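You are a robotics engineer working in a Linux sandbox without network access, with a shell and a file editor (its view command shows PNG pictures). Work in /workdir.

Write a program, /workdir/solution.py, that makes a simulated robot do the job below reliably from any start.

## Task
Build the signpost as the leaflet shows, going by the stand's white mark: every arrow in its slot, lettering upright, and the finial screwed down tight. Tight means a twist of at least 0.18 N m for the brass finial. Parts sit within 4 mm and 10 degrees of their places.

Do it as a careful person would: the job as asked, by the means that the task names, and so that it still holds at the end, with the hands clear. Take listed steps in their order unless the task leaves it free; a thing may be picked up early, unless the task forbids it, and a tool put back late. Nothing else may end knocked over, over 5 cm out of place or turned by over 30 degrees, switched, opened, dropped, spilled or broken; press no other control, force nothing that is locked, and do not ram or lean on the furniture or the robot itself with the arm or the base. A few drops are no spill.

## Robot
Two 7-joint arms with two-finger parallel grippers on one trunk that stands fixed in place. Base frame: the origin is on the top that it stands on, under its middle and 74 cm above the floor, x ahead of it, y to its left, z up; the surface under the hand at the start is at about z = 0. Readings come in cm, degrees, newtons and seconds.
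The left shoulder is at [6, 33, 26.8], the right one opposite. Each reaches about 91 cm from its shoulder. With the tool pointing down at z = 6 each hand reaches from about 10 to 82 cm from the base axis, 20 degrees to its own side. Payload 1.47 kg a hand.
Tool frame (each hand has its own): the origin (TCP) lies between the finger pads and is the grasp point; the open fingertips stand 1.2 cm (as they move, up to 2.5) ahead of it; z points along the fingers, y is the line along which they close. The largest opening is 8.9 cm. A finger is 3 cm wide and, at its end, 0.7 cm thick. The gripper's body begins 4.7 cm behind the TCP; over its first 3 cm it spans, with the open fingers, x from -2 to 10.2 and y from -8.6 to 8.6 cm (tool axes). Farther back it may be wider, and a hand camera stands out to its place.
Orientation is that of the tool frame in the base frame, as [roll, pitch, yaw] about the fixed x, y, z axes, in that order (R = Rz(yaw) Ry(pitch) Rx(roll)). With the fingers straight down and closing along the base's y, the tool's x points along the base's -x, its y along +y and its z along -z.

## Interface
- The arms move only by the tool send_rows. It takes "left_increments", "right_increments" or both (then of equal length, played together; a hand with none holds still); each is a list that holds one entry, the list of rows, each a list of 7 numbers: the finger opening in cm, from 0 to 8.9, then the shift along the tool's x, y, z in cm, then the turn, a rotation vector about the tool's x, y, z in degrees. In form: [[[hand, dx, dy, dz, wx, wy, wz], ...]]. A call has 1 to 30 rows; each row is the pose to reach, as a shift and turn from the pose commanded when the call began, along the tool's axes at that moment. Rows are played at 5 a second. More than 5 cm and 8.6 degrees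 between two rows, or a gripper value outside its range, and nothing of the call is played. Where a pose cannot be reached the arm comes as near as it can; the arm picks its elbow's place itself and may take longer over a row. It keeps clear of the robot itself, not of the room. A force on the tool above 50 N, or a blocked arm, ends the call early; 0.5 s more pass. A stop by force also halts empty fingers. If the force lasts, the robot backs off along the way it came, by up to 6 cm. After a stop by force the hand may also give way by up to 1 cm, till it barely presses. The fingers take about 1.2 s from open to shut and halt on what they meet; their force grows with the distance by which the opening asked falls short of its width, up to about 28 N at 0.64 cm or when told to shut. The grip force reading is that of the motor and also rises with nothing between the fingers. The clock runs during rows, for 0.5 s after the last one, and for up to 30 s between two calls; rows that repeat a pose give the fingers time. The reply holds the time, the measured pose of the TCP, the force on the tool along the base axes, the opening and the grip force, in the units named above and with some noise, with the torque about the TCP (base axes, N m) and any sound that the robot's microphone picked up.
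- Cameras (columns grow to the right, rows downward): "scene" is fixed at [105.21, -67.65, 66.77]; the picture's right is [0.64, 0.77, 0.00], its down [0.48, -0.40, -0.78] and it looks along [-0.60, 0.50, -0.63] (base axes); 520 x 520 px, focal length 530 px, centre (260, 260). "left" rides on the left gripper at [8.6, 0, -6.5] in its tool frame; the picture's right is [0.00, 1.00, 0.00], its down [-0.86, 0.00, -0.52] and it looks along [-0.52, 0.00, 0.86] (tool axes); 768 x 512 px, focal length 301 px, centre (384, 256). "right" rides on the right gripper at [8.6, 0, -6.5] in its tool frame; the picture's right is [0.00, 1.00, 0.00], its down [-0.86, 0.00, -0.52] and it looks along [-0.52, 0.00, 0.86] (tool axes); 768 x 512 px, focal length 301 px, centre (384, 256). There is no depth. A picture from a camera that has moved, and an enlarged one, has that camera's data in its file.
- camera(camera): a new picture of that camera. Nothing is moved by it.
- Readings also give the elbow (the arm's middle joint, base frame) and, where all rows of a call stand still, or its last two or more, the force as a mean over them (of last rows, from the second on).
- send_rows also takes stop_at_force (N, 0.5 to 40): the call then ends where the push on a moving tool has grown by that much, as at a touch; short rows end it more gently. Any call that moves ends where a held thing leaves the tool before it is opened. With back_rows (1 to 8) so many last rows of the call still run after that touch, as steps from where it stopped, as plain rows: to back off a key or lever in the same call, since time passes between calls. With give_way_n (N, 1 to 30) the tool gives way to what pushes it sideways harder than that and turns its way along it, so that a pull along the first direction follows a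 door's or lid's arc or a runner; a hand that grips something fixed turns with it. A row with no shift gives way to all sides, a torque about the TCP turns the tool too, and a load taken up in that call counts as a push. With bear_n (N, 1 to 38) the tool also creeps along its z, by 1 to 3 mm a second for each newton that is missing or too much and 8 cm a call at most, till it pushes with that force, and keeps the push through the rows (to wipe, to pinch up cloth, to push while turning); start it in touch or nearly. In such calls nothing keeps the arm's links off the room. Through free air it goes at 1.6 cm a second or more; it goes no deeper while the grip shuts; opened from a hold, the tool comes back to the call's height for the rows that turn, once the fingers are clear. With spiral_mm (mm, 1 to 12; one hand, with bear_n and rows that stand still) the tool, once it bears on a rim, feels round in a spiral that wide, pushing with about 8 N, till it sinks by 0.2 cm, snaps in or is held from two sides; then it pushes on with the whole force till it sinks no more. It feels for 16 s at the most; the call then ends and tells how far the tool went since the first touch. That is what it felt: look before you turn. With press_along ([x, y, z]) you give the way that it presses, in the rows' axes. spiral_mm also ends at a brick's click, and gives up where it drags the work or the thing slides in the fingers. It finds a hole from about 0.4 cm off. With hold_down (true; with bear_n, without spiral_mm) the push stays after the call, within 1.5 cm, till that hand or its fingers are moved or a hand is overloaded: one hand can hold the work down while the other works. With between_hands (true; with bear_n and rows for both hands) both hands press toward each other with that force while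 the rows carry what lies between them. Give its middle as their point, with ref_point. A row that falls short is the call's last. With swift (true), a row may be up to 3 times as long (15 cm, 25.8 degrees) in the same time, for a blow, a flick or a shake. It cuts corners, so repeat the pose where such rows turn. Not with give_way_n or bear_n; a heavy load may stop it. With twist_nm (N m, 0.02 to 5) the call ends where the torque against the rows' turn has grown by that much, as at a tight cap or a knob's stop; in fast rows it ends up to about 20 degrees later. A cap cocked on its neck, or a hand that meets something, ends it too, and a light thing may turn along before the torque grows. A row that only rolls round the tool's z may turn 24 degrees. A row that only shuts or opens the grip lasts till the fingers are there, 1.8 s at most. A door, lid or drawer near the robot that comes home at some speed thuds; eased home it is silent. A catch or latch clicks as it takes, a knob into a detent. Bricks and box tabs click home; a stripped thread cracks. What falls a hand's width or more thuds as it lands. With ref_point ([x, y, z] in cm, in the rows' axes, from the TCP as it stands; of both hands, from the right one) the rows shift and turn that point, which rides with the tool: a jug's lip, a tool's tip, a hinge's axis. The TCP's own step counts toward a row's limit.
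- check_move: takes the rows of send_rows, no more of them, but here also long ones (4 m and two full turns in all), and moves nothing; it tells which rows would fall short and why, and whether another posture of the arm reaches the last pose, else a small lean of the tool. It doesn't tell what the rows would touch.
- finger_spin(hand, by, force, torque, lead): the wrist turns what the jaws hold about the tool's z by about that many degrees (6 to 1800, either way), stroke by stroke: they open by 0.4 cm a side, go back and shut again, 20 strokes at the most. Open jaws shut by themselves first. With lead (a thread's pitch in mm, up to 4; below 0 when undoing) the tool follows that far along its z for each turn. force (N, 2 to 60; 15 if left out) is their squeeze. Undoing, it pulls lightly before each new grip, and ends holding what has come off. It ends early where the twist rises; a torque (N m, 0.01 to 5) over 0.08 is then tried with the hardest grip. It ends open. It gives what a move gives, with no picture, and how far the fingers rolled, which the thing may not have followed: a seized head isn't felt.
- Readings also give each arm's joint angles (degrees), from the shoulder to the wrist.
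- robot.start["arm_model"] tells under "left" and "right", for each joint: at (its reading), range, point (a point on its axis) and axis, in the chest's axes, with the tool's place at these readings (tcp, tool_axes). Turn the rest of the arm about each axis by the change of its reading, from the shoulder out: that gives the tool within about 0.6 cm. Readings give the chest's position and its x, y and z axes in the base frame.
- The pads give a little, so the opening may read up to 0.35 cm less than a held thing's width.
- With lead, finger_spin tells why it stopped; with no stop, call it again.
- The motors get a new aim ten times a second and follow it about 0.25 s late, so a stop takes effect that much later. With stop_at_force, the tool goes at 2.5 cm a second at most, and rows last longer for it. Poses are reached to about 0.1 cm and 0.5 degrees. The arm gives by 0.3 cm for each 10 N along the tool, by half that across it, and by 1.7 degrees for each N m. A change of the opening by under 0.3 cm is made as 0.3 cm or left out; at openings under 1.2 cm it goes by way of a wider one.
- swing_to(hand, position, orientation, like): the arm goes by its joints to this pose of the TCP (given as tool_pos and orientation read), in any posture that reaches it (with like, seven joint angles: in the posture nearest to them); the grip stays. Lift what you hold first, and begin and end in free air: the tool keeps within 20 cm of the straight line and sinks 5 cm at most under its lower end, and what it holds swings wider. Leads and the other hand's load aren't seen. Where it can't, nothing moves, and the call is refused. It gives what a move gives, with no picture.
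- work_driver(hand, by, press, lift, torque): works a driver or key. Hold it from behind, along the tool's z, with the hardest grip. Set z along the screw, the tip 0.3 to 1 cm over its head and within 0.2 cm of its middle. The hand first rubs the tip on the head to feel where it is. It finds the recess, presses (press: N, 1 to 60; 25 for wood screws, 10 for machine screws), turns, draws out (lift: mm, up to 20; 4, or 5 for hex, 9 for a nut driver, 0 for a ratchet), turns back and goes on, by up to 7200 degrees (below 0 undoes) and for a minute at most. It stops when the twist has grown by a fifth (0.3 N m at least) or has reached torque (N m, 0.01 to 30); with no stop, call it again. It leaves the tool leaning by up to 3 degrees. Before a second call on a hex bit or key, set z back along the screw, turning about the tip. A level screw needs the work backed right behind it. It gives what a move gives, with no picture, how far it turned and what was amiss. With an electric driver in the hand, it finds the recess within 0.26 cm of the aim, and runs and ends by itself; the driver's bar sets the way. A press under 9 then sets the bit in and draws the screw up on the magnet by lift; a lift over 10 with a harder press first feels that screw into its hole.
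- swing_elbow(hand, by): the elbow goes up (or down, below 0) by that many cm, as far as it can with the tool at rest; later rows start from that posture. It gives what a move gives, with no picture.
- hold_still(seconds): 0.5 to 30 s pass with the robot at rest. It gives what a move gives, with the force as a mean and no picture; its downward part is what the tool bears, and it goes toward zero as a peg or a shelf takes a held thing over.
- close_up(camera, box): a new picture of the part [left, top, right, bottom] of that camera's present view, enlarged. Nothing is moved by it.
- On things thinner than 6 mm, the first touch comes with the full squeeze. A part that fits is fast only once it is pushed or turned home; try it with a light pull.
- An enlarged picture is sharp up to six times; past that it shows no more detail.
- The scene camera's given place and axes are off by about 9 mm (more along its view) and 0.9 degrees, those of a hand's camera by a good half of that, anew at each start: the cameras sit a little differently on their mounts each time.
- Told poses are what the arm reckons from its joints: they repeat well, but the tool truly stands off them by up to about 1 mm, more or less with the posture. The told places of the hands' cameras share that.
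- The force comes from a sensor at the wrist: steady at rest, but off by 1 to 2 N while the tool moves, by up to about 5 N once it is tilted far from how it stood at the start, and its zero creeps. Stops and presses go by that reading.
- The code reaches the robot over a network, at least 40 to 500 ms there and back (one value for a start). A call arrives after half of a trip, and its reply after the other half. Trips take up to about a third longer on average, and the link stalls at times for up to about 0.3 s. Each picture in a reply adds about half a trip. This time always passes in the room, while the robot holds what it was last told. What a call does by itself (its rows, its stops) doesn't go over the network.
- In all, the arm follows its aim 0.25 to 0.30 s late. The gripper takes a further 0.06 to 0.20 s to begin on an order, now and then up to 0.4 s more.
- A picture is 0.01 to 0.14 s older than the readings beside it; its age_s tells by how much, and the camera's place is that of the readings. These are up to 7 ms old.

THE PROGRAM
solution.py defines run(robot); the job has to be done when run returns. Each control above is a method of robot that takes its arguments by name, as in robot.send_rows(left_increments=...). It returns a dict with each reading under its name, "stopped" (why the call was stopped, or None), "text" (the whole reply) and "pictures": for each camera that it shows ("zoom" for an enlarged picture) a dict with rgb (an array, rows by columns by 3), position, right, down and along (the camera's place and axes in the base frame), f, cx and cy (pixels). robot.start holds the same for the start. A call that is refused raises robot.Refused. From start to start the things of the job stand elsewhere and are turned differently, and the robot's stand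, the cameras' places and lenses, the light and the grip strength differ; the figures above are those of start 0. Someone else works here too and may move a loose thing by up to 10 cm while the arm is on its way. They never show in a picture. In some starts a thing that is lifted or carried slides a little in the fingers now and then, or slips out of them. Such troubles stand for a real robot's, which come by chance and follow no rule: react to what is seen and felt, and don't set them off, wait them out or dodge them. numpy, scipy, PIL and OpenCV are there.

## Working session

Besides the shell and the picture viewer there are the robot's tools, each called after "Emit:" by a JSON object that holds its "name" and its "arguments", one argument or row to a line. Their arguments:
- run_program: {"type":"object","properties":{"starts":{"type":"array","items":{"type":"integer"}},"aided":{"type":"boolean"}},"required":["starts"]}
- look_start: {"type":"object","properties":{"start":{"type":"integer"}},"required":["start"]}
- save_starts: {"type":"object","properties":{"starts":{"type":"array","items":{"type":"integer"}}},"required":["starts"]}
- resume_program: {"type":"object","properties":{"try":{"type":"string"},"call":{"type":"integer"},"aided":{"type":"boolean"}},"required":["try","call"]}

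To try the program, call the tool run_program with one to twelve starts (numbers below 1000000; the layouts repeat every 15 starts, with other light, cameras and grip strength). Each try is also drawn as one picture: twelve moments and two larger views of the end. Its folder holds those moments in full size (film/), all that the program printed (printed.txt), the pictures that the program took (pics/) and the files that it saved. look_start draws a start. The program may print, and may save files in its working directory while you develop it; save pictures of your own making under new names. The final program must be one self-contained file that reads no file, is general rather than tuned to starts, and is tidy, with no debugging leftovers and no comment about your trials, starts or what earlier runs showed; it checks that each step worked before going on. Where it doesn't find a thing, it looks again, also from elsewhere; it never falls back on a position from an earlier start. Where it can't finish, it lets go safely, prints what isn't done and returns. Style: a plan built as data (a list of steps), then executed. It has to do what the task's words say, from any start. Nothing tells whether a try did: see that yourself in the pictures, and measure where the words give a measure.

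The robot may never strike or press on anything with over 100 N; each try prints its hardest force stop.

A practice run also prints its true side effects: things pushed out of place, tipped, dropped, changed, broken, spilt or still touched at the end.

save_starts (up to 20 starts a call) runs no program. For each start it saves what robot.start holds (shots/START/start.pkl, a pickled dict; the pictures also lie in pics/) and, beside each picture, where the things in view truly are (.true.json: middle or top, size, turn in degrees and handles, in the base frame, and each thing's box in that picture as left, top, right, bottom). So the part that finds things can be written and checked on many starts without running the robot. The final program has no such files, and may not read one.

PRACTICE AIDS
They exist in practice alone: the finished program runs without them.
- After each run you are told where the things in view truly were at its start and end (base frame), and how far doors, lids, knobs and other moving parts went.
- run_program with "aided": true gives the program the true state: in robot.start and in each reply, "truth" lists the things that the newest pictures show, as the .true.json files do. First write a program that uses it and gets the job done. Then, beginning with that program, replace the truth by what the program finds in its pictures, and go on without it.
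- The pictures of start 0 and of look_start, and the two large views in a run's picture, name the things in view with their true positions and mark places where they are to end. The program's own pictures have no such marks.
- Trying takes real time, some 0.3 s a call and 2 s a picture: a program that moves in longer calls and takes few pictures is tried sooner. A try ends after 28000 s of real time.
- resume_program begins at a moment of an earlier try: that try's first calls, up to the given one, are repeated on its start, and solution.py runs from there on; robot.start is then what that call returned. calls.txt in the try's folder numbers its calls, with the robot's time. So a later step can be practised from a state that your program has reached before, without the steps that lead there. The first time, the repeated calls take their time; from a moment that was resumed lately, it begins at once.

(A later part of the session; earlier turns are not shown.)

```bash
cd /workdir && ls runs | tail -12 && wc -l dev/src/*.py && grep -v '^[0-9 ]' runs/030_start39/log.txt | cut -c1-220 | head -150
```

```text
029_start15
029_start17
029_start18
029_start19
029_start20
029_start21
030_start39
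030_start40
030_start41
030_start42
030_start43
030_start44
    11 dev/src/00_head.py
   139 dev/src/10_geometry.py
   333 dev/src/20_arm.py
   181 dev/src/30_shapes.py
   178 dev/src/40_vision.py
   218 dev/src/45_search.py
    58 dev/src/48_lettering.py
   134 dev/src/50_scene.py
   353 dev/src/60_planner.py
    52 dev/src/65_plan.py
   169 dev/src/70_worker.py
   193 dev/src/80_handler.py
   289 dev/src/85_builder.py
     8 dev/src/90_run.py
  2316 total
fixed camera 0.78 419 [-0.13 -0.88  0.49 -0.04 -0.06 -0.34]
tint [11.53  3.93  2.98] 1.08
#### saved v73 after call 73
SURVEY lacks {} mirages []
==== collar at 5.4 cm [ 63.55 -25.2    3.72] 1.8772682773113116 ('right', False, False)
sight collar 0.92 107 [-0.03  0.01 -0.01 -0.11  0.06  0.03]
grip 2.99 3.0 27.9
hold collar 1 0.82 37 [-0.    0.02 -0.03  0.24  0.01 -0.12] loose 0.9 [ 0.02 -0.01 -0.03 -0.05 -1.46  0.05]
hold collar 1 0.92 37 [-0.    0.01  0.   -0.03 -0.01  0.01] loose 0.95 [-0.04  0.01  0.06  0.02 -1.22 -0.01]
stand 0.9 154 [0.04 0.02 0.01 0.   0.01 0.01]
hold collar 2 0.59 117 [ 0.01 -0.03 -0.02 -0.    0.03 -0.28] loose 0.66 [ 0.01 -0.03 -0.04  0.04  1.45 -0.26]
hold collar 2 0.68 134 [ 0.02  0.01 -0.03  0.1   0.08  0.14] loose 0.88 [ 0.09  0.04 -0.1  -0.01  0.16  0.04]
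SLID
socket 0.86 483 [-0.03 -0.02 -0.    0.02 -0.02  0.01]
hold collar 2 0.73 124 [-0.   -0.03  0.    0.13 -0.05  0.27] loose 0.82 [ 0.01  0.   -0.01  0.3  -0.31  0.09]
socket 0.87 612 [-0.04 -0.02 -0.    0.03 -0.02 -0.  ]
SEATED [ 0.02  0.01  0.02 -0.05 -0.09 -0.28] [-0.2 -0.1  0.6] [ 0.   -0.02  0.01]
left collar 0.87 86 [-0.07 -0.17 -0.03 -0.49 -0.02  0.02]
accept 0.87 0.16 0.6
#### saved s1 after call 108
==== block at 9.1 cm [37.03  7.36  3.42] 2.1163442090970466 ('right', False, False)
stand 0.82 353 [-0.11 -0.01 -0.   -0.    0.    0.01]
sight block 0.94 363 [ 0.04  0.05  0.01 -0.03 -0.01  0.03]
grip 5.0 5.0 27.0
hold block 1 0.96 112 [ 0.    0.02 -0.03  0.04  0.01 -0.08] loose 0.96 [ 0.    0.02 -0.03  0.04  0.01 -0.08]
hold block 1 0.95 112 [ 0.    0.02 -0.02  0.01  0.04 -0.05] loose 0.95 [ 0.    0.02 -0.02  0.01  0.04 -0.05]
stand 0.87 187 [ 0.06 -0.02  0.    0.01  0.01  0.06]
hold block 2 0.62 342 [ 0.03  0.02 -0.05  0.03  0.01 -0.05] loose 0.85 [ 0.09  0.08 -0.12  0.21 -0.02 -0.2 ]
SLID
hold block 2 0.74 338 [ 0.   -0.05  0.   -0.11 -0.01  0.27] loose 0.9 [ 0.01  0.01 -0.01  0.13 -0.02  0.12]
SLID
socket 0.91 483 [ 0.01 -0.01 -0.02  0.02 -0.02 -0.01]
hold block 2 0.74 334 [ 0.   -0.05  0.   -0.23  0.06  0.04] loose 0.91 [ 0.   -0.01 -0.   -0.04  0.12 -0.02]
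SLID
socket 0.9 591 [-0.01 -0.   -0.01  0.02 -0.03 -0.01]
SEATED [ 0.06  0.01  0.67  0.23 -0.19 -0.08] [-0.2 -0.5 -0.3] [-0.05 -0.06  0.02]
hold block 2 0.91 309 [-0.   -0.02  0.01 -0.02 -0.05  0.11] loose 0.91 [-0.   -0.02  0.01 -0.02 -0.05  0.11]
FELT [ 0.13  0.08  0.04 -0.32  0.09 -0.47] [-0.1  2.1  3.7]
SEATED [ 0.13  0.08  0.04 -0.22  0.   -0.12] [1.1 2.7 0.2] [-0.05 -0.09 -0.09]
left block 0.94 168 [-0.11 -0.07 -0.04  0.32 -0.04 -0.35]
accept 0.94 0.03 0.0
#### saved s2 after call 148
==== yellow arrow at 9.3 cm [16.51  4.52  2.99] 2.187385159792159 ('right', False, False)
sight yellow arrow 0.85 184 [ 0.04 -0.04 -0.   -0.01 -0.05 -0.01]
grip 1.19 1.2 27.3
hold yellow arrow 1 0.83 61 [-0.04  0.02 -0.03  0.02 -0.05 -0.03] loose 0.83 [-0.04  0.02 -0.03  0.02 -0.05 -0.03]
hold yellow arrow 1 0.86 59 [-0.05  0.01 -0.03 -0.04 -0.05  0.13] loose 0.92 [-0.04  0.01  0.   -0.03 -1.58  0.21]
stand 0.87 131 [-0.04  0.06 -0.   -0.01 -0.    0.03]
hold yellow arrow 2 0.89 146 [-0.03  0.04 -0.02  0.32  0.01  0.15] loose 0.89 [-0.03  0.04 -0.02  0.32  0.01  0.15]
hold yellow arrow 2 0.84 197 [-0.04  0.02 -0.02  0.07 -0.    0.08] loose 0.84 [-0.04  0.02 -0.02  0.07 -0.    0.08]
socket 0.86 414 [-0.01 -0.01  0.    0.02 -0.01 -0.01]
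hold yellow arrow 2 0.85 174 [-0.02  0.04 -0.02  0.21 -0.02  0.01] loose 0.85 [-0.02  0.04 -0.02  0.21 -0.02  0.01]
socket 0.86 526 [-0.01 -0.01  0.01  0.03 -0.01 -0.02]
RIM [-0.   -0.06 -0.13 -0.16  0.05  0.16] [-0.2  0.   0.8]
FELT [ 0.04 -0.04 -0.21  0.1   1.35 -0.1 ] [-0.1  0.4  1. ]
SEATED [ 0.06 -0.06 -0.21  0.02  1.35 -0.14] [0.  0.3 1.2] [-0.05  0.03 -0.01]
STRAIGHT 0.11472997170608204 -0.6529349728236469 False [0.3 0.3 0.8]
left yellow arrow 0.96 75 [ 0.06 -0.08 -0.13  0.46 -0.04 -0.29]
accept 0.96 0.24 1.2
#### saved s3 after call 184
==== blue arrow at 9.3 cm [ 68.12 -32.29   3.  ] 3.0391371560900464 ('right', False, False)
sight blue arrow 0.89 212 [ 0.02 -0.02 -0.   -0.04 -0.01 -0.14]
grip 1.19 1.2 28.4
hold blue arrow 1 0.91 61 [-0.03  0.03 -0.    0.03 -0.04 -0.06] loose 0.91 [-0.03  0.03 -0.    0.03 -0.04 -0.06]
hold blue arrow 1 0.9 61 [-0.03  0.04 -0.01  0.05 -0.03 -0.09] loose 0.92 [-0.12  0.04  0.17  0.07 -0.48 -0.05]
stand 0.87 129 [-0.02 -0.02 -0.    0.01 -0.    0.08]
hold blue arrow 1 0.88 52 [-0.02  0.02  0.   -0.11 -0.01  0.08] loose 0.88 [-0.02  0.02  0.   -0.11 -0.01  0.08]
hold blue arrow 1 0.88 55 [-0.03  0.03 -0.01  0.05 -0.04 -0.07] loose 0.88 [-0.03  0.03 -0.01  0.05 -0.04 -0.07]
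socket 0.74 411 [-0.07 -0.13  0.01  0.04 -0.01  0.24]
hold blue arrow 1 0.9 52 [-0.03  0.03 -0.   -0.03 -0.03  0.  ] loose 0.9 [-0.03  0.03 -0.   -0.03 -0.03  0.  ]
socket 0.76 518 [-0.06 -0.14  0.01  0.05 -0.01  0.18]
SEATED [ 0.01 -0.01 -0.05  0.05  0.28  0.17] [-0.1  0.   1.2] [-0.07  0.03  0.03]
STRAIGHT 0.042865329954076145 -0.13718983577114283 False [ 0.4 -0.1  0.7]
left blue arrow 0.97 74 [-0.05 -0.06 -0.   -0.19  0.15  0.1 ]
accept 0.97 0.1 0.4
#### saved s4 after call 216
==== red arrow at 9.3 cm [19.97 15.76  2.99] 5.812101991256963 ('right', False, False)
stand 0.9 206 [-0.09 -0.    0.    0.    0.    0.01]
sight red arrow 0.87 234 [ 0.04 -0.02  0.    0.05 -0.06  0.02]
grip 1.19 1.2 27.8
hold red arrow 1 0.89 67 [ 0.    0.04  0.01  0.02 -0.04  0.05] loose 0.89 [ 0.    0.04  0.01  0.02 -0.04  0.05]
TROUBLE red arrow at 9.3 cm the red arrow can't be put in its place as it is held
stand 0.85 233 [ 0.14 -0.02 -0.   -0.   -0.   -0.11]
hold red arrow 1 0.9 67 [ 0.    0.03  0.01 -0.02 -0.03  0.07] loose 0.9 [ 0.    0.03  0.01 -0.02 -0.03  0.07]
left red arrow 0.92 106 [ 0.1   0.01  0.03  0.01 -0.03 -0.03]
==== red arrow at 9.3 cm [ 43.7  -26.86   1.3 ] 3.082932862908865 ('right', False, False)
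stand 0.87 219 [ 0.02  0.03 -0.   -0.    0.01 -0.19]
sight red arrow 0.89 185 [-0.07 -0.    0.    0.03 -0.02 -0.02]
grip 1.19 1.2 27.7
hold red arrow 1 0.88 57 [-0.01  0.02 -0.01  0.06  0.02  0.12] loose 0.9 [-0.2   0.03  0.14  0.05 -0.44  0.13]
hold red arrow 1 0.89 57 [-0.01  0.02 -0.01  0.08 -0.01  0.1 ] loose 0.92 [-0.08  0.02  0.08  0.06 -0.9   0.07]
stand 0.86 126 [-0.04 -0.02 -0.   -0.   -0.   -0.1 ]
hold red arrow 2 0.88 139 [ 0.    0.06 -0.02  0.17  0.03 -0.01] loose 0.88 [ 0.    0.06 -0.02  0.17  0.03 -0.01]
hold red arrow 2 0.86 120 [-0.02  0.01 -0.02 -0.4   0.05  0.16] loose 0.86 [-0.02  0.01 -0.02 -0.4   0.05  0.16]
socket 0.82 394 [-0.09 -0.05  0.01  0.03 -0.03  0.87]
hold red arrow 1 0.92 27 [-0.03  0.01 -0.   -0.22 -0.01 -0.01] loose 0.92 [-0.03  0.01 -0.   -0.22 -0.01 -0.01]
socket 0.83 505 [-0.09 -0.06  0.01  0.03 -0.05  0.91]
RIM [-0.02  0.06 -0.03 -0.07 -0.21  0.14] [0.4 0.1 0.7]
FELT [ 0.13  0.05 -0.11  0.01  0.59  0.08] [0.2 0.2 1.3]
SEATED [ 0.12  0.05 -0.11  0.01  0.69  0.18] [0.2 0.2 1.3] [0.01 0.01 0.04]
STRAIGHT -0.09438074947476197 0.5948089559218823 False [0.4 0.  0.7]
left red arrow 0.94 72 [-0.09  0.    0.01  0.38 -0.69 -0.06]
accept 0.94 0.09 0.3
#### saved s5 after call 274
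==== block at 12.5 cm [29.39  2.84  3.42] 1.3533879076892885 ('right', False, False)
stand 0.85 153 [-0.07  0.03 -0.   -0.   -0.   -0.02]
sight block 0.89 344 [-0.01  0.04 -0.01  0.08  0.02  0.12]
grip 5.0 5.0 27.3
hold block 1 0.94 180 [-0.03  0.04 -0.04  0.05  0.    0.13] loose 0.94 [-0.03  0.04 -0.04  0.05  0.    0.13]
hold block 1 0.95 180 [-0.03  0.04 -0.04  0.04 -0.    0.16] loose 0.95 [-0.03  0.04 -0.04  0.04 -0.    0.16]
hold block 1 0.95 179 [-0.03  0.04 -0.04 -0.03 -0.04  0.1 ] loose 0.95 [-0.03  0.04 -0.04 -0.03 -0.04  0.1 ]
hold block 1 0.95 179 [-0.04  0.03 -0.03 -0.01  0.03  0.1 ] loose 0.95 [-0.04  0.03 -0.03 -0.01  0.03  0.1 ]
socket 0.82 271 [0.09 0.01 0.   0.04 0.01 0.01]
hold block 1 0.97 180 [-0.03  0.04 -0.04  0.02  0.01  0.11] loose 0.97 [-0.03  0.04 -0.04  0.02  0.01  0.11]
socket 0.83 271 [0.09 0.02 0.   0.06 0.01 0.01]
SEATED [-0.01  0.    0.02 -0.15 -0.06  0.05] [0.  0.2 0.8] [-0.03 -0.03  0.03]
left block 0.88 134 [ 0.06  0.04 -0.02  1.01 -0.21 -0.02]
accept 0.88 0.08 0.9
#### saved s6 after call 306
==== orange arrow at 12.7 cm [24.81 19.16  3.01] 1.5523270443353026 ('right', False, False)
sight orange arrow 0.89 189 [-0.01  0.03 -0.02 -0.05 -0.01 -0.01]
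grip 1.19 1.2 27.5
hold orange arrow 1 0.87 51 [-0.01 -0.02  0.   -0.08 -0.01  0.15] loose 0.92 [-0.22 -0.01  0.24 -0.1  -0.3   0.21]
hold orange arrow 1 0.86 52 [-0.01 -0.01 -0.   -0.11  0.02  0.2 ] loose 0.91 [-0.22 -0.01  0.23 -0.13 -0.38  0.21]
stand 0.91 154 [ 0.07 -0.   -0.    0.    0.01  0.13]
hold orange arrow 1 0.94 36 [-0.02 -0.01 -0.    0.01 -0.01  0.12] loose 0.94 [-0.02 -0.01 -0.    0.01 -0.01  0.12]
hold orange arrow 1 0.9 39 [-0.01 -0.01 -0.   -0.01  0.05  0.27] loose 0.9 [-0.01 -0.01 -0.   -0.01  0.05  0.27]
socket 0.82 411 [ 0.03 -0.03  0.01 -0.01 -0.   -0.09]
hold orange arrow 1 0.9 38 [-0.01 -0.01 -0.   -0.14  0.03  0.17] loose 0.9 [-0.01 -0.01 -0.   -0.14  0.03  0.17]
socket 0.82 538 [ 0.03 -0.02  0.01 -0.01 -0.01 -0.09]
SEATED [ 0.02 -0.01 -0.08  0.08  0.08  0.02] [-0.1  0.3  0.9] [-0.08  0.02  0.04]
STRAIGHT 0.01450990597756572 -0.029983039692865164 False [-0.1  0.2  0.7]
left orange arrow 0.95 71 [ 0.01 -0.06 -0.08  0.05 -0.22 -0.21]
accept 0.95 0.16 0.3
#### saved s7 after call 338
==== green arrow at 12.7 cm [ 60.8  -39.65   3.  ] 1.175716327277531 ('right', False, False)
sight green arrow 0.84 189 [ 0.01 -0.01 -0.02  0.09  0.01  0.03]
grip 1.19 1.2 27.8
hold green arrow 1 0.84 51 [-0.04  0.   -0.04  0.07 -0.04  0.09] loose 0.91 [-0.24  0.01  0.16  0.06 -0.31  0.1 ]
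hold green arrow 1 0.65 52 [-0.03  0.   -0.02  0.03  0.02 -0.08] loose 0.86 [-0.34  0.    0.35 -0.03  1.14  0.07]
stand 0.92 148 [ 0.   -0.   -0.    0.01  0.01  0.07]
hold green arrow 2 0.66 135 [-0.01  0.01 -0.02  0.38  0.1  -0.23] loose 0.8 [ 0.02 -0.02 -0.28 -0.18  2.13 -0.12]
SLID
hold green arrow 2 0.86 132 [-0.04  0.01  0.08  0.05 -0.03 -0.13] loose 0.86 [-0.04  0.01  0.08  0.05 -0.03 -0.13]
socket 0.79 407 [ 0.03  0.02 -0.01 -0.01 -0.   -0.19]
hold green arrow 2 0.79 137 [-0.04 -0.    0.08 -0.12 -0.02  0.08] loose 0.79 [-0.04 -0.    0.08 -0.12 -0.02  0.08]
socket 0.83 505 [ 0.03  0.02 -0.01 -0.02 -0.01 -0.22]
RIM [-0.01  0.05  0.38  0.13  0.03  0.03] [-0.3  0.1  1. ]
FELT [-0.03 -0.05  0.39 -0.24  0.93  0.17] [-0.3  0.1  1.5]
SEATED [-0.02 -0.04  0.39 -0.24  0.83  0.17] [-0.3  0.2  1.2] [-0.01 -0.01  0.03]
```

```bash
cd /workdir && cat dev/src/00_head.py dev/src/10_geometry.py dev/src/20_arm.py
```

```text
"""Builds the garden signpost as its leaflet shows."""
import itertools
import time
from dataclasses import dataclass, replace
from functools import lru_cache

import cv2
import numpy as np
from scipy.linalg import block_diag
from scipy.optimize import linear_sum_assignment
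from scipy.spatial.transform import Rotation
# ---------------------------------------------------------------- geometry
# A pose is a 4 x 4 matrix.  Lengths are in cm, angles in degrees.

inv = np.linalg.inv
norm = np.linalg.norm
UP = np.array([0.0, 0.0, 1.0])


def shift(x=0.0, y=0.0, z=0.0):
    pose = np.eye(4)
    pose[:3, 3] = x, y, z
    return pose


def turn(x=0.0, y=0.0, z=0.0):
    """The pose that turns by a rotation vector."""
    pose = np.eye(4)
    pose[:3, :3] = cv2.Rodrigues(np.radians([x, y, z]).astype(float))[0]
    return pose


def about(point, turning):
    """The pose that makes a turn about a point."""
    return shift(*point) @ turning @ shift(*-point)


def from_step(step):
    return shift(*step[:3]) @ turn(*step[3:])


def to_step(pose):
    return np.r_[pose[:3, 3], Rotation.from_matrix(pose[:3, :3]).as_rotvec(degrees=True)]


def apply(pose, points):
    return np.asarray(points) @ pose[:3, :3].T + pose[:3, 3]


def apart(a, b):
    """The distance and the angle between two poses."""
    step = to_step(inv(a) @ b)
    return norm(step[:3]), norm(step[3:])


def carry(pose):
    """The matrix that takes a small step from a pose's own axes to those that the pose is given in."""
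    return np.transpose([to_step(pose @ from_step(1e-3 * axis) @ inv(pose)) for axis in np.eye(6)]) * 1e3


def unit(vector):
    return vector / norm(vector)


def level(angle):
    """The level direction with that heading."""
    return np.array([np.cos(np.radians(angle)), np.sin(np.radians(angle)), 0.0])


def heading(vector):
    return np.degrees(np.arctan2(vector[1], vector[0]))


def slant(pose):
    """How far a pose's z leans from the vertical."""
    return np.degrees(np.arccos(np.clip(pose[2, 2], -1, 1)))


def downward(yaw, lean=0.0):
    """The tool pointing down, its camera toward yaw, its body leaning to the camera's side."""
    return turn(z=yaw) @ turn(y=lean) @ turn(x=180)


def away(mask):
    """How many cells each cell of a map lies from the nearest one of the mask."""
    return cv2.distanceTransform(np.uint8(~mask), cv2.DIST_L2, 5)


def box(xs, ys, zs):
    """A box as (pose of its middle, half sizes)."""
    span = np.array([xs, ys, zs], float)
    return shift(*span.mean(1)), np.abs(span[:, 1] - span[:, 0]) / 2


def moved(pose, boxes):
    return [(pose @ middle, half) for middle, half in boxes]


def corners(boxes):
    signs = np.array(list(itertools.product((-1, 1), repeat=3)))
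    return np.concatenate([apply(middle, signs * half) for middle, half in boxes])


def skin(boxes, spacing):
    """Points spread over the faces of boxes."""
    points = []
    for middle, half in boxes:
        axes = [np.linspace(-1, 1, int(2 * h / spacing) + 2) for h in half]
        grid = np.stack(np.meshgrid(*axes), -1).reshape(-1, 3)
        points.append(apply(middle, grid[np.abs(grid).max(1) == 1] * half))
    return np.concatenate(points)


def distances(points, boxes):
    """How far each point lies outside the nearest box (below 0: inside it)."""
    least = np.full(len(points), 99.0)
    for middle, half in boxes:
        over = np.abs((points - middle[:3, 3]) @ middle[:3, :3]) - half
        outside = np.sqrt((np.maximum(over, 0) ** 2).sum(1))
        least = np.minimum(least, outside + np.minimum(over.max(1), 0))
    return least


def crossing(points, rays, middle, half):
    """At which multiples of their rays lines from the points enter and leave a box."""
    start, rays = (points - middle[:3, 3]) @ middle[:3, :3], rays @ middle[:3, :3] + 1e-9
    near, far = (-half - start) / rays, (half - start) / rays
    enter, leave = np.minimum(near, far), np.maximum(near, far)
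    return (np.maximum(np.maximum(enter[..., 0], enter[..., 1]), enter[..., 2]),
            np.minimum(np.minimum(leave[..., 0], leave[..., 1]), leave[..., 2]))


def hidden(points, eye, boxes, slack=0.06):
    """Which points a box hides from the eye."""
    result = np.zeros(len(points), bool)
    if not len(points) or not boxes:
        return result
    centre = points.mean(0)
    sight, middles = eye - centre, np.array([middle[:3, 3] for middle, _ in boxes]) - centre
    aside = norm(middles - np.clip(middles @ sight / (sight @ sight), 0, 1)[:, None] * sight, axis=1)
    near = aside < norm(points - centre, axis=1).max() + norm([half for _, half in boxes], axis=1)
    for middle, half in itertools.compress(boxes, near):
        enter, leave = crossing(points, eye - points, middle, half - slack)
        result |= (enter < leave) & (leave > 0) & (enter < 1)
    return result


def upright(pose):
    """The turn that is nearest to a pose's and has its z along the vertical, up or down."""
    return turn(z=heading(pose[:3, 0])) @ turn(x=180 * (pose[2, 2] < 0))
# ---------------------------------------------------------------- the arms

WIDE = 8.9
SETTLE = 0.3                                # seconds for the arm to come to rest before a picture
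CAMERA_AT = np.array([8.6, 0.0, -6.5])
SIGHT_LEAN = 14.0                           # from the tool's z to the middle of what the fingers leave in view
BEHIND = np.array([-0.707, -0.707, 0.0])    # the way from the robot to the wall at its back
BACK_ROOM = 30.0                            # how far that way a joint or a hand may go


class Trouble(Exception):
    """A step went wrong; it may be tried again."""
    weight = 3


class Astray(Trouble):
    """A thing is not where it was last seen."""


class Unreachable(Trouble):
    """An arm can't go the way that was planned."""
    weight = 1


class Stuck(Trouble):
    """A part needs a new grasp to get into its place."""


@lru_cache(maxsize=None)
def hand_boxes(opening):
    """The gripper's shape in the tool's frame; the first ten boxes are the fingers, their ends first."""
    tip, gap = finger_tip(opening), opening / 2
    knuckle = 5.4 + 0.34 * opening
    ends, links = [], []
    for side in (-1, 1):
        ends += [box((-1.55, 1.55), (side * gap, side * (gap + 0.7)), (tip - 4.0, tip)),
                 box((-0.9, 0.9), (side * gap, side * (gap + 1.4)), (tip - 4.0, tip - 0.85))]
        links += [box((-1.6, 1.6), (side * gap, side * (gap + 1.9)), (tip - 5.4, tip - 3.6)),
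                  box((-1.6, 1.6), (side * min(gap, 3.0), side * (gap + 3.6)), (-5.5, tip - 5.2)),
                  box((-0.9, 0.9), (side * 4.0, side * knuckle), (-8.0, tip - 6.0))]
    body = [box((-2.5, 2.5), (-5.0, 5.0), (-8.0, -4.7)),
            box((-3.7, 3.7), (-5.0, 5.0), (-15.0, -8.0)),
            box((-4.2, 4.2), (-5.2, 5.2), (-24.0, -15.0)),
            box((-5.6, -3.0), (-1.7, 1.7), (-11.9, -8.2)),
            box((3.0, 8.0), (-1.0, 1.0), (-12.5, -8.5)),
            box((7.2, 10.8), (-2.2, 2.2), (-9.8, -6.6))]
    return ends + links + body


def finger_tip(opening):
    """How far the fingertips stand ahead of the TCP."""
    return float(np.interp(opening, [0, 1.2, 3, 5, 7, 8.9], [2.45, 2.47, 2.42, 2.2, 1.8, 1.2]))


@lru_cache(maxsize=None)
def hand_points(opening):
    boxes = hand_boxes(opening)
    return np.r_[skin(boxes[:4], 0.35), skin(boxes[4:], 0.85)]


def facing(eye, target, yaw):
    """The tool's pose in which its camera looks from the eye at the target and stands out toward yaw."""
    along = unit(target - eye)
    right = unit(np.cross(along, level(yaw)))
    pose = shift(*eye)
    pose[:3, :3] = np.c_[np.cross(right, along), right, along]
    return pose @ turn(y=SIGHT_LEAN) @ shift(*-CAMERA_AT)


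class Camera:
    """One of the robot's cameras."""

    def __init__(self, robot, name, readings):
        self.robot, self.name = robot, name
        self.lens = View(readings["pictures"][name], self)
        self.mount = None                       # how the camera sits off its told place, once that is measured

    def zoom(self, target, width):
        """A view that spans the width about a point, which is given in the same frame as the lens."""
        lens = self.lens
        pixel, depth = lens.project(target)
        size = np.clip(width * lens.f / depth / lens.size[0], 1 / 6, 1) * lens.size
        corner = np.clip(pixel - size / 2, 0, lens.size - size)
        reply = self.robot.close_up(camera=self.name, box=np.r_[corner, corner + size].round().tolist())
        return View(reply["pictures"]["zoom"], self)


class Arm(Camera):
    """One arm with the camera on its hand: its readings, its kinematics and its moves."""

    def __init__(self, robot, name, readings):
        super().__init__(robot, name, readings)
        self.readings = readings
        model = readings["arm_model"][name]
        chest = shift(*readings["chest position"])
        chest[:3, :3] = np.transpose(readings["chest axes"])
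        self.zero = np.array(model["at"])
        self.limits = np.array(model["range"])
        self.pivots = apply(chest, model["point"])
        self.axes = np.array(model["axis"]) @ chest[:3, :3].T
        self.axes /= norm(self.axes, axis=1, keepdims=True)
        tool = shift(*model["tcp"])
        tool[:3, :3] = np.transpose(model["tool_axes"])
        self.tool = chest @ tool
        self.pose = self.told_pose()            # where the tool is,
        self.aim = self.pose                    # and where it was last sent
        self.grip = WIDE
        self.route = None                       # the way by which the hand last went down
        self.load = None                        # the thing in the fingers,
        self.hold, self.span = None, 0.0        # its pose in the tool's frame, and its width between them
        self.taken = None                       # that pose, and its covariance, when the thing was taken
        self.lens.told = inv(self.pose) @ self.lens.told
        self.neighbour = []                     # the room that the other arm takes while it is parked

    def reading(self, name):
        return np.array(self.readings[f"{self.name}_{name}"], float)

    def told_pose(self):
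        pose = shift(*self.reading("tool_pos"))
        pose[:3, :3] = Rotation.from_euler("xyz", self.reading("orientation"), degrees=True).as_matrix()
        return pose

    @property
    def joints(self):
        return self.reading("joint angles")

    @property
    def opening(self):
        return float(self.reading("opening"))

    def forward(self, joints):
        """The tool's pose, and a point and the direction of each joint's axis."""
        link, pivots, axes = np.eye(4), [], []
        for pivot, axis, angle in zip(self.pivots, self.axes, np.radians(joints - self.zero)):
            pivots.append(link[:3, :3] @ pivot + link[:3, 3])
            axes.append(link[:3, :3] @ axis)
            step = np.eye(4)
            step[:3, :3] = cv2.Rodrigues(axis * angle)[0]
            step[:3, 3] = pivot - step[:3, :3] @ pivot
            link = link @ step
        return link @ self.tool, np.array(pivots), np.array(axes)

    def solve(self, pose, joints):
        """Joint angles near these that reach the pose with the elbow up and off the wall."""
        low, high = self.limits[:, 0] + 9.0, self.limits[:, 1] - 9.0
        low[:6], high[:5] = (-105, -75, -80, 27, -115, 14), (105, 100, 80, 170, 115)
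        joints = np.clip(joints, low, high)
        for count in range(40):
            tool, pivots, axes = self.forward(joints)
            twist = cv2.Rodrigues(pose[:3, :3] @ tool[:3, :3].T)[0].ravel()
            miss = np.r_[pose[:3, 3] - tool[:3, 3], 20 * twist]
            slopes = np.radians(np.r_[np.cross(axes, tool[:3, 3] - pivots).T, 20 * axes.T])
            back = pivots[3] @ BEHIND - BACK_ROOM
            backing = np.radians(np.cross(axes, pivots[3] - pivots) @ BEHIND) * (np.arange(7) < 3)
            beyond = joints - np.clip(joints, low, high)
            rows = np.r_[slopes, [backing * 0.2 * (back > 0)], np.diag(0.3 * (beyond != 0)),
                         [np.eye(7)[2] * 0.003], np.eye(7) * 0.012]
            wants = np.r_[miss, -0.2 * max(back, 0), -0.3 * beyond, -0.003 * joints[2], np.zeros(7)]
            step = np.linalg.solve(rows.T @ rows, rows.T @ wants)
            joints = joints + step * min(1.0, 25 / (np.abs(step).max() + 1e-9))
            if np.abs(step).max() < 0.1 or (count > 15 and norm(miss) > 3):
                break
        return joints if norm(miss) < 0.15 and back < 1.0 and np.abs(beyond).max() < 1.5 else None

    def postures(self, pose):
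        """Yields the usual postures that reach a pose, the least twisted wrist first."""
        way = pose[:3, 3] - 20 * pose[:3, 2] - self.pivots[0]
        seed = np.array([heading(way) * self.axes[0, 2], 0.0, 0.0, 100.0, 0.0, 80.0, 0.0])
        tool, _, axes = self.forward(seed)
        roll = (heading(pose[:3, 1]) - heading(tool[:3, 1])) * np.sign(axes[6, 2])
        roll = (roll + 180) % 360 - 180
        for seed[6] in [roll] + [roll - 360 * np.sign(roll)] * int(abs(roll) > 110):
            joints = self.solve(pose, seed)
            if joints is not None:
                yield joints

    def links(self, joints):
        """The ends of the arm's links from the shoulder to the wrist."""
        pivots = self.forward(joints)[1]
        return [(pivots[a], pivots[b]) for a, b in ((1, 3), (3, 5), (5, 6))]

    def bulk(self, joints, opening=WIDE):
        """The room that the arm takes, as boxes."""
        boxes = moved(self.forward(joints)[0], hand_boxes(opening))
        for start, end in [(self.pivots[0] * [1, 1, 0], self.pivots[0]), *self.links(joints)]:
            pose = shift(*start) @ turn(z=heading(end - start)) @ turn(y=np.degrees(np.arccos(unit(end - start)[2])))
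            boxes += moved(pose, [box((-5.5, 5.5), (-5.5, 5.5), (-3, norm(end - start) + 4))])
        return boxes

    def leeway(self, joints, room):
        """By how much the arm keeps off the wall, the robot and the other arm, and its links off the boxes."""
        bones = np.concatenate([np.linspace(*ends, 7) for ends in self.links(joints)])
        hand = apply(self.forward(joints)[0], corners(hand_boxes(3.0)[10:]))
        return min(distances(bones, room).min() - 7.5, distances(bones, self.neighbour).min() - 9.0,
                   distances(hand, self.neighbour).min() - 2.5,
                   3 * (BACK_ROOM + 1.5 - (np.r_[bones, hand] @ BEHIND).max()))

    def follow(self, poses, joints, room):
        """The posture at the last of the poses, if the arm can go through them clear of the boxes; else None."""
        for pose in poses:
            joints = self.solve(pose, joints)
            if joints is None or self.leeway(joints, room) < 0:
                return None
        return joints

    def strain(self, tools):
        """What it costs that the arm is folded or stretched at each of many poses; endless if out of reach."""
        wrist = apply(inv(self.tool), self.pivots[5])
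        length = norm(self.pivots[3] - self.pivots[1]) + norm(self.pivots[5] - self.pivots[3]) + norm(wrist[:2])
        stretch = norm(tools[..., :3, 3] + wrist[2] * tools[..., :3, 2] - self.pivots[1], axis=-1) / length
        return np.where(stretch < 1, ((stretch - 0.66) / 0.3) ** 2, np.inf)

    @property
    def reluctance(self):
        """What it costs to use this arm."""
        return 1.5 * (self.name == "left") + 2.0 * (self.mount is None)

    @property
    def load_pose(self):
        return self.pose @ self.hold

    @property
    def down(self):
        """The way down in the tool's axes."""
        return (-self.aim[2, :3]).tolist()

    @property
    def grips_load(self):
        return abs(self.opening - self.span) < 0.35

    def outline(self):
        """The corners of the hand and its load, in the tool's frame."""
        load = moved(self.hold, self.load.shape.bulk) if self.load else []
        return corners(hand_boxes(round(self.opening, 1)) + load)

    def note(self, reply):
        self.readings.update({key: value for key, value in reply.items() if key != "pictures"})
        self.pose = self.told_pose()
        return reply

    def rows_to(self, poses, stride=3.5):
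        """Rows that lead through the poses in straight lines, each with the pose that it reaches."""
        path, last = [], self.aim
        for pose in poses:
            step = to_step(inv(last) @ pose)
            count = int(max(1, np.ceil(norm(step[:3]) / stride), np.ceil(norm(step[3:]) / 7)))
            path += [last @ from_step(step * k / count) for k in range(1, count + 1)]
            last = pose
        return path

    def rows(self, path):
        rows = [[float(self.grip), *map(float, to_step(inv(self.aim) @ pose))] for pose in path]
        return {f"{self.name}_increments": [rows]}

    def move(self, *poses, stride=3.5, **options):
        """Goes through the poses; returns why it was stopped, or None."""
        path = self.rows_to(poses, stride)
        for first in range(0, len(path), 30):
            piece, before = path[first:first + 30], self.aim
            reply = self.note(self.robot.send_rows(**self.rows(piece), **options))
            self.aim = piece[-1]
            distance, angle = apart(self.aim, self.pose)
            if reply["stopped"]:
                self.aim = self.pose
                return reply["stopped"]
            if "out of reach" in reply["text"] and (distance > 0.5 or angle > 3):
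                self.aim = self.pose
                return "out of reach"
            if apart(before, self.aim)[0] > 2.0 and (distance > 0.1 or angle > 0.4):
                self.aim = self.aim @ from_step(0.7 * to_step(inv(self.aim) @ self.pose))
        return None

    def go(self, *poses, **options):
        """A move through free air."""
        stopped = self.move(*poses, **options)
        if stopped:
            raise (Unreachable if stopped == "out of reach" else Trouble)(f"the {self.name} arm was stopped: {stopped}")

    def swing_to(self, pose, joints):
        angles = Rotation.from_matrix(pose[:3, :3]).as_euler("xyz", degrees=True)
        reply = self.note(self.robot.swing_to(hand=self.name, position=pose[:3, 3].tolist(),
                                              orientation=angles.tolist(), like=joints.tolist()))
        self.aim = self.pose if reply["stopped"] else pose
        return reply["stopped"]

    def swing(self, pose, joints, splits=2):
        """Goes to a pose by the joints, in parts if need be; tells whether the robot found a way."""
        start, stopped = (self.pose, self.joints), None
        try:
            stopped = self.swing_to(pose, joints)
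            if stopped and (self.grips_load or not self.load):
                self.swing_to(*start)
        except self.robot.Refused:
            half = (self.joints + joints) / 2
            if not stopped:
                return (splits > 0 and self.swing(self.forward(half)[0], half, splits - 1)
                        and self.swing(pose, joints, splits - 1))
        if stopped:
            raise Trouble(f"the {self.name} arm was stopped: {stopped}")
        return True

    def swing_by(self, vias, pose, joints):
        return all(self.swing(self.forward(via)[0], via) for via in vias) and self.swing(pose, joints)

    def picture(self, target, width):
        """A view that spans the width about a point."""
        time.sleep(SETTLE)
        view = self.zoom(apply(inv(self.pose), target), width)
        self.pose = view.told @ inv(self.lens.told)
        view.blinds = moved(self.pose, hand_boxes(round(self.opening, 1))[:10])
        view.load = moved(self.pose @ self.hold, self.load.shape.bulk) if self.load else []
        return view

        self.grip = min(max(opening, 0.0), WIDE)
        self.note(self.robot.send_rows(**self.rows([self.aim] * 3)))

    def can_go(self, *poses):
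        reply = self.robot.check_move(**self.rows(self.rows_to(poses)))
        return f"{self.name} hand would fall short" not in reply["text"]

    def spin(self, angle, torque):
        """Screws what is between the fingers; returns why that was stopped, or None."""
        reply = self.note(self.robot.finger_spin(hand=self.name, by=angle, force=20, torque=torque,
                                                 lead=10 * PITCH * np.sign(angle)))
        self.aim, self.grip = self.pose, self.opening
        return reply["stopped"]

    def feel_down(self, force, radius):
        """Bears down, and feels round in a spiral where the load meets a rim."""
        self.note(self.robot.send_rows(**self.rows([self.aim] * 2), bear_n=force, spiral_mm=radius,
                                       press_along=self.down))
        self.aim = self.pose
```

```bash
cd /workdir && grep -v '^[0-9 ]' runs/030_start39/log.txt | cut -c1-220 | tail -n +150 | head -120
```

```text
SEATED [-0.02 -0.04  0.39 -0.24  0.83  0.17] [-0.3  0.2  1.2] [-0.01 -0.01  0.03]
hold green arrow 1 0.7 47 [-0.08 -0.01  0.17 -0.04 -0.01  0.13] loose 0.9 [-0.09  0.03  0.43 -0.03 -2.19  0.15]
FELT [-0.1  -0.07  0.29 -0.16 -1.06 -1.52] [-0.8 -0.5  1.1]
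SEATED [-0.09 -0.08  0.29 -0.16 -1.16 -1.52] [-0.4 -0.3  0.9] [-0.02 -0.01  0.03]
hold green arrow 2 0.69 104 [-0.12 -0.01  0.19  0.14  0.01 -0.06] loose 0.72 [-0.19  0.    0.38  0.62 -1.97  0.01]
FELT [ 0.03 -0.36  0.2  -0.13 -1.84 -4.15] [-3.3 -4.4  6.9]
SEATED [ 0.03 -0.38  0.21 -0.23 -1.83 -4.22] [-2.2 -2.1  2. ] [-0.05  0.01  0.26]
STRAIGHT 0.3963148290092912 -4.3933272135784245 True [ 0.4 -2.1  0.6]
left green arrow 0.89 100 [-0.04  0.21 -0.29 -0.7   2.21  2.79]
accept 0.89 0.08 0.9
#### saved s8 after call 383
==== block at 15.9 cm [ 55.92 -27.6    3.42] 1.1748016654206552 ('right', False, False)
stand 0.83 155 [ 0.   -0.09 -0.   -0.01  0.    0.01]
sight block 0.91 328 [-0.05  0.04 -0.01  0.   -0.02  0.02]
grip 5.0 5.0 27.1
hold block 1 0.92 147 [-0.02  0.01 -0.04  0.03 -0.01  0.24] loose 0.92 [-0.02  0.01 -0.04  0.03 -0.01  0.24]
hold block 1 0.94 147 [-0.02  0.01 -0.04  0.03 -0.02  0.21] loose 0.94 [-0.02  0.01 -0.04  0.03 -0.02  0.21]
hold block 1 0.96 146 [-0.02  0.01 -0.04  0.07 -0.01  0.22] loose 0.96 [-0.02  0.01 -0.04  0.07 -0.01  0.22]
hold block 2 0.78 257 [-0.01  0.02 -0.05  0.01 -0.01  0.09] loose 0.9 [ 0.26  0.01 -0.31  0.16  0.19  0.23]
SLID
socket 0.87 149 [-0.04  0.03 -0.01 -0.01  0.01 -0.02]
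hold block 1 0.93 148 [-0.05 -0.01  0.05 -0.02  0.02  0.06] loose 0.93 [-0.05 -0.01  0.05 -0.02  0.02  0.06]
socket 0.87 150 [-0.04  0.03 -0.02 -0.01  0.02 -0.03]
SEATED [-0.01 -0.03  0.35  0.09  0.02 -0.12] [-0.1 -0.1  1. ] [0.01 0.02 0.01]
hold block 1 0.9 115 [-0.04 -0.01  0.03 -0.05  0.04  0.03] loose 0.9 [-0.04 -0.01  0.03 -0.05  0.04  0.03]
FELT [ 0.04 -0.    0.39 -0.19  0.23 -1.32] [2.5 2.  0. ]
SEATED [ 0.05  0.01  0.35 -0.19  0.22 -0.42] [2.6 2.2 0.3] [-0.01  0.04  0.02]
hold block 1 0.8 115 [-0.05 -0.01  0.04 -0.02  0.07  0.02] loose 0.83 [-0.2  -0.01  0.17 -0.    0.08  0.03]
FELT [ 0.05 -0.08  0.31  0.24  0.16  1.44] [ 6.  -1.2  6.9]
SEATED [ 0.06 -0.08  0.31  0.24  0.16  1.14] [4.8 1.4 0.2] [-0.01  0.04  0.12]
hold block 1 0.85 114 [-0.05 -0.01  0.04  0.09  0.06  0.13] loose 0.85 [-0.05 -0.01  0.04  0.09  0.06  0.13]
FELT [-0.16 -0.03  0.4   0.02 -0.72 -2.37] [-4.9 -4.8  7.5]
SEATED [-0.07 -0.05  0.38  0.03 -0.72 -1.77] [-3.3 -2.9  2.9] [ 0.16 -0.09  0.05]
hold block 1 0.86 111 [-0.05  0.    0.03  0.16  0.11 -0.08] loose 0.88 [-0.19  0.    0.15  0.18  0.53 -0.06]
FELT [ 0.35 -0.13  0.3  -0.54  0.71  3.29] [2.  7.8 8.6]
SEATED [ 0.26 -0.14  0.31 -0.53  0.55  3.07] [1.8 1.  0.5] [0.01 0.06 0.05]
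hold block 1 0.78 113 [-0.06 -0.02  0.02 -0.13  0.13 -0.04] loose 0.84 [-0.2  -0.02  0.12 -0.12  0.48  0.05]
FELT [ 0.26 -0.19  0.32 -0.01  0.43  3.12] [1.2 0.8 9.4]
SEATED [ 0.27 -0.16  0.33 -0.11  0.43  2.82] [2.1 2.1 0.5] [0.01 0.05 0.05]
hold block 1 0.81 112 [-0.06 -0.02  0.03 -0.15  0.14 -0.13] loose 0.86 [-0.2  -0.01  0.12 -0.12  0.54 -0.1 ]
FELT [ 0.29 -0.22  0.27  0.01  0.2   2.26] [ 3.3 -1.9  9.2]
left block 0.9 147 [-0.04  0.05 -0.18  0.05 -0.16 -0.07]
accept 0.9 0.32 0.1
#### saved s9 after call 440
==== white arrow at 16.1 cm [ 57.12 -43.34   3.  ] 1.1693576669914325 ('right', False, False)
sight white arrow 0.91 218 [ 0.04 -0.01 -0.01  0.01 -0.04 -0.07]
grip 1.19 1.2 27.9
hold white arrow 1 0.84 51 [-0.04  0.01 -0.03 -0.11  0.01  0.03] loose 0.91 [-0.34  0.02  0.28 -0.12 -0.45  0.02]
hold white arrow 1 0.87 51 [-0.04  0.01 -0.03 -0.08  0.    0.01] loose 0.93 [-0.3   0.02  0.24 -0.11 -0.4   0.02]
stand 0.88 137 [ 0.13  0.28 -0.   -0.01  0.01 -0.  ]
hold white arrow 2 0.61 130 [-0.04  0.02 -0.01 -0.    0.02  0.1 ] loose 0.83 [ 0.17  0.02 -0.38  0.1   0.17  0.16]
SLID
hold white arrow 2 0.87 141 [-0.03 -0.01  0.02 -0.12  0.02  0.03] loose 0.87 [-0.03 -0.01  0.02 -0.12  0.02  0.03]
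socket 0.85 388 [-0.27  0.1  -0.02  0.01  0.   -0.05]
hold white arrow 2 0.8 169 [-0.01 -0.   -0.01  0.   -0.02  0.01] loose 0.8 [-0.01 -0.   -0.01  0.   -0.02  0.01]
socket 0.84 529 [-0.27  0.11 -0.01  0.02 -0.01 -0.04]
SEATED [ 0.01  0.01  0.38  0.04  0.36 -0.3 ] [-0.1 -0.4  1. ] [ 0.   -0.01  0.01]
hold white arrow 2 0.76 103 [-0.01  0.02 -0.01  0.06  0.    0.2 ] loose 0.93 [-0.07  0.01  0.28  0.16 -2.04  0.19]
FELT [ 0.02  0.1   0.34 -0.56 -1.01 -2.06] [2.1 3.8 4.7]
SEATED [ 0.03  0.09  0.34 -0.46 -0.91 -1.9 ] [0.2 0.3 0.6] [-0.01  0.    0.06]
hold white arrow 2 0.74 93 [ 0.02 -0.01 -0.08  0.37  0.04  0.2 ] loose 0.77 [-0.1  -0.    0.1   0.47  0.9   0.09]
FELT [ 0.29  0.26  0.3  -0.09 -0.18  0.85] [ 2.7 -5.3  8.1]
SEATED [ 0.07  0.19  0.27 -0.18 -0.48  0.08] [ 2.  -1.9  0.6] [0.08 0.05 0.1 ]
hold white arrow 2 0.74 122 [ 0.   -0.   -0.03  0.43  0.04  0.18] loose 0.84 [-0.17  0.01  0.13  1.07  2.08  0.33]
STRAIGHT -0.3742748385904376 2.1974854639989156 True [ 1.7 -1.8  0.9]
left white arrow 0.88 100 [-0.02  0.04 -0.41 -0.63  0.74  1.2 ]
accept 0.88 0.27 0.8
#### saved s10 after call 487
==== purple arrow at 16.1 cm [ 75.39 -35.7    2.54] 5.376161407523751 ('right', False, False)
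sight purple arrow 0.89 317 [ 0.02 -0.    0.02  0.05  0.04 -0.29]
grip 1.19 1.2 27.7
hold purple arrow 1 0.86 66 [ 0.01  0.04 -0.03  0.06 -0.1  -0.14] loose 0.86 [ 0.01  0.04 -0.03  0.06 -0.1  -0.14]
hold purple arrow 1 0.88 67 [-0.    0.05 -0.06  0.18  0.31  0.01] loose 0.88 [-0.    0.05 -0.06  0.18  0.31  0.01]
hold purple arrow 1 0.9 71 [ 0.    0.05 -0.07  0.13  0.4  -0.04] loose 0.9 [ 0.    0.05 -0.07  0.13  0.4  -0.04]
hold purple arrow 1 0.9 70 [ 0.    0.04 -0.07  0.15  0.34  0.02] loose 0.9 [ 0.    0.04 -0.07  0.15  0.34  0.02]
socket 0.9 103 [-0.16  0.05 -0.01  0.02 -0.    0.39]
hold purple arrow 1 0.87 59 [ 0.02  0.04 -0.05 -0.01 -0.   -0.08] loose 0.87 [ 0.02  0.04 -0.05 -0.01 -0.   -0.08]
socket 0.9 103 [-0.16  0.05 -0.01  0.02  0.    0.41]
RIM [-0.09 -0.01  0.09 -0.14  0.09 -0.12] [-0.4 -0.2  0.6]
FELT [ 0.14 -0.    2.04 -0.14  1.39  0.18] [-0.2  0.   0. ]
SEATED [ 0.11  0.02  1.99 -0.14  1.39  0.18] [-0.5 -0.1  0.5] [ 0.   -0.07  0.02]
hold purple arrow 1 0.53 65 [-0.05  0.03  0.01  0.29  0.77 -0.38] loose 0.88 [ 0.24  0.04  0.15  0.08 -8.83  0.17]
SLID
FELT [-0.22  0.01 -1.85 -0.02  7.92  0.19] [-1.1 -4.   3.5]
SEATED [-0.16 -0.01 -1.84  0.06  7.72  0.25] [-0.9 -0.8  0. ] [ 0.05 -0.1   0.02]
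hold purple arrow 1 0.48 58 [ 0.12  0.03 -0.1   0.01  0.22  0.47] loose 0.86 [  1.31   0.     1.1    0.06 -40.72  -0.15]
PULLED True [-0.01  0.   -0.03  0.    0.    0.  ]
left purple arrow 0.63 109 [ 0.1   0.12 -0.04  0.78  0.9  -0.69]
accept 0.63 1.08 8.2
accept 0.52 0.48 4.2
TROUBLE purple arrow at 16.1 cm the purple arrow is not in its place
#### saved v683 after call 683
SURVEY lacks {'arrow': 1} mirages [('arrow', array([-4.31, 22.  ,  1.31])), ('arrow', array([-16.71,  26.86,   0.58])), ('arrow', array([-1.47, 19.36,  1.31]))]
TROUBLE purple arrow at 16.1 cm no purple arrow is to be seen
#### saved v864 after call 864
SURVEY lacks {'arrow': 1} mirages [('arrow', array([-3.76, 21.49,  1.31])), ('arrow', array([-0.75, 18.71,  1.3 ])), ('arrow', array([-16.28,  26.39,   0.59]))]
TROUBLE purple arrow at 16.1 cm no purple arrow is to be seen
#### saved v1028 after call 1028
SURVEY lacks {'arrow': 1} mirages [('arrow', array([-4.73, 22.41,  1.3 ])), ('arrow', array([-16.69,  26.87,   0.59])), ('arrow', array([-16.99,  22.79,   0.72]))]
TROUBLE purple arrow at 16.1 cm no purple arrow is to be seen
#### saved v1109 after call 1109
SURVEY lacks {'arrow': 1} mirages [('arrow', array([-4.4 , 22.11,  1.31])), ('arrow', array([-16.69,  26.84,   0.59]))]
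TROUBLE purple arrow at 16.1 cm no purple arrow is to be seen
#### saved v1264 after call 1264
SURVEY lacks {'arrow': 1} mirages [('arrow', array([-2.13, 19.95,  1.31])), ('arrow', array([-4.88, 22.53,  1.31])), ('arrow', array([-16.67,  26.77,   0.6 ]))]
TROUBLE purple arrow at 16.1 cm no purple arrow is to be seen
#### saved v1500 after call 1500
SURVEY lacks {'arrow': 1} mirages [('arrow', array([-1.81, 19.66,  1.3 ])), ('arrow', array([-4.81, 22.45,  1.3 ])), ('arrow', array([-16.07,  26.31,   2.3 ]))]
TROUBLE purple arrow at 16.1 cm no purple arrow is to be seen
#### saved v1758 after call 1758
SURVEY lacks {'arrow': 1} mirages [('arrow', array([-4.19, 21.88,  1.3 ])), ('arrow', array([-16.85,  26.88,   0.59])), ('arrow', array([-1.42, 19.29,  1.31]))]
TROUBLE purple arrow at 16.1 cm no purple arrow is to be seen
```

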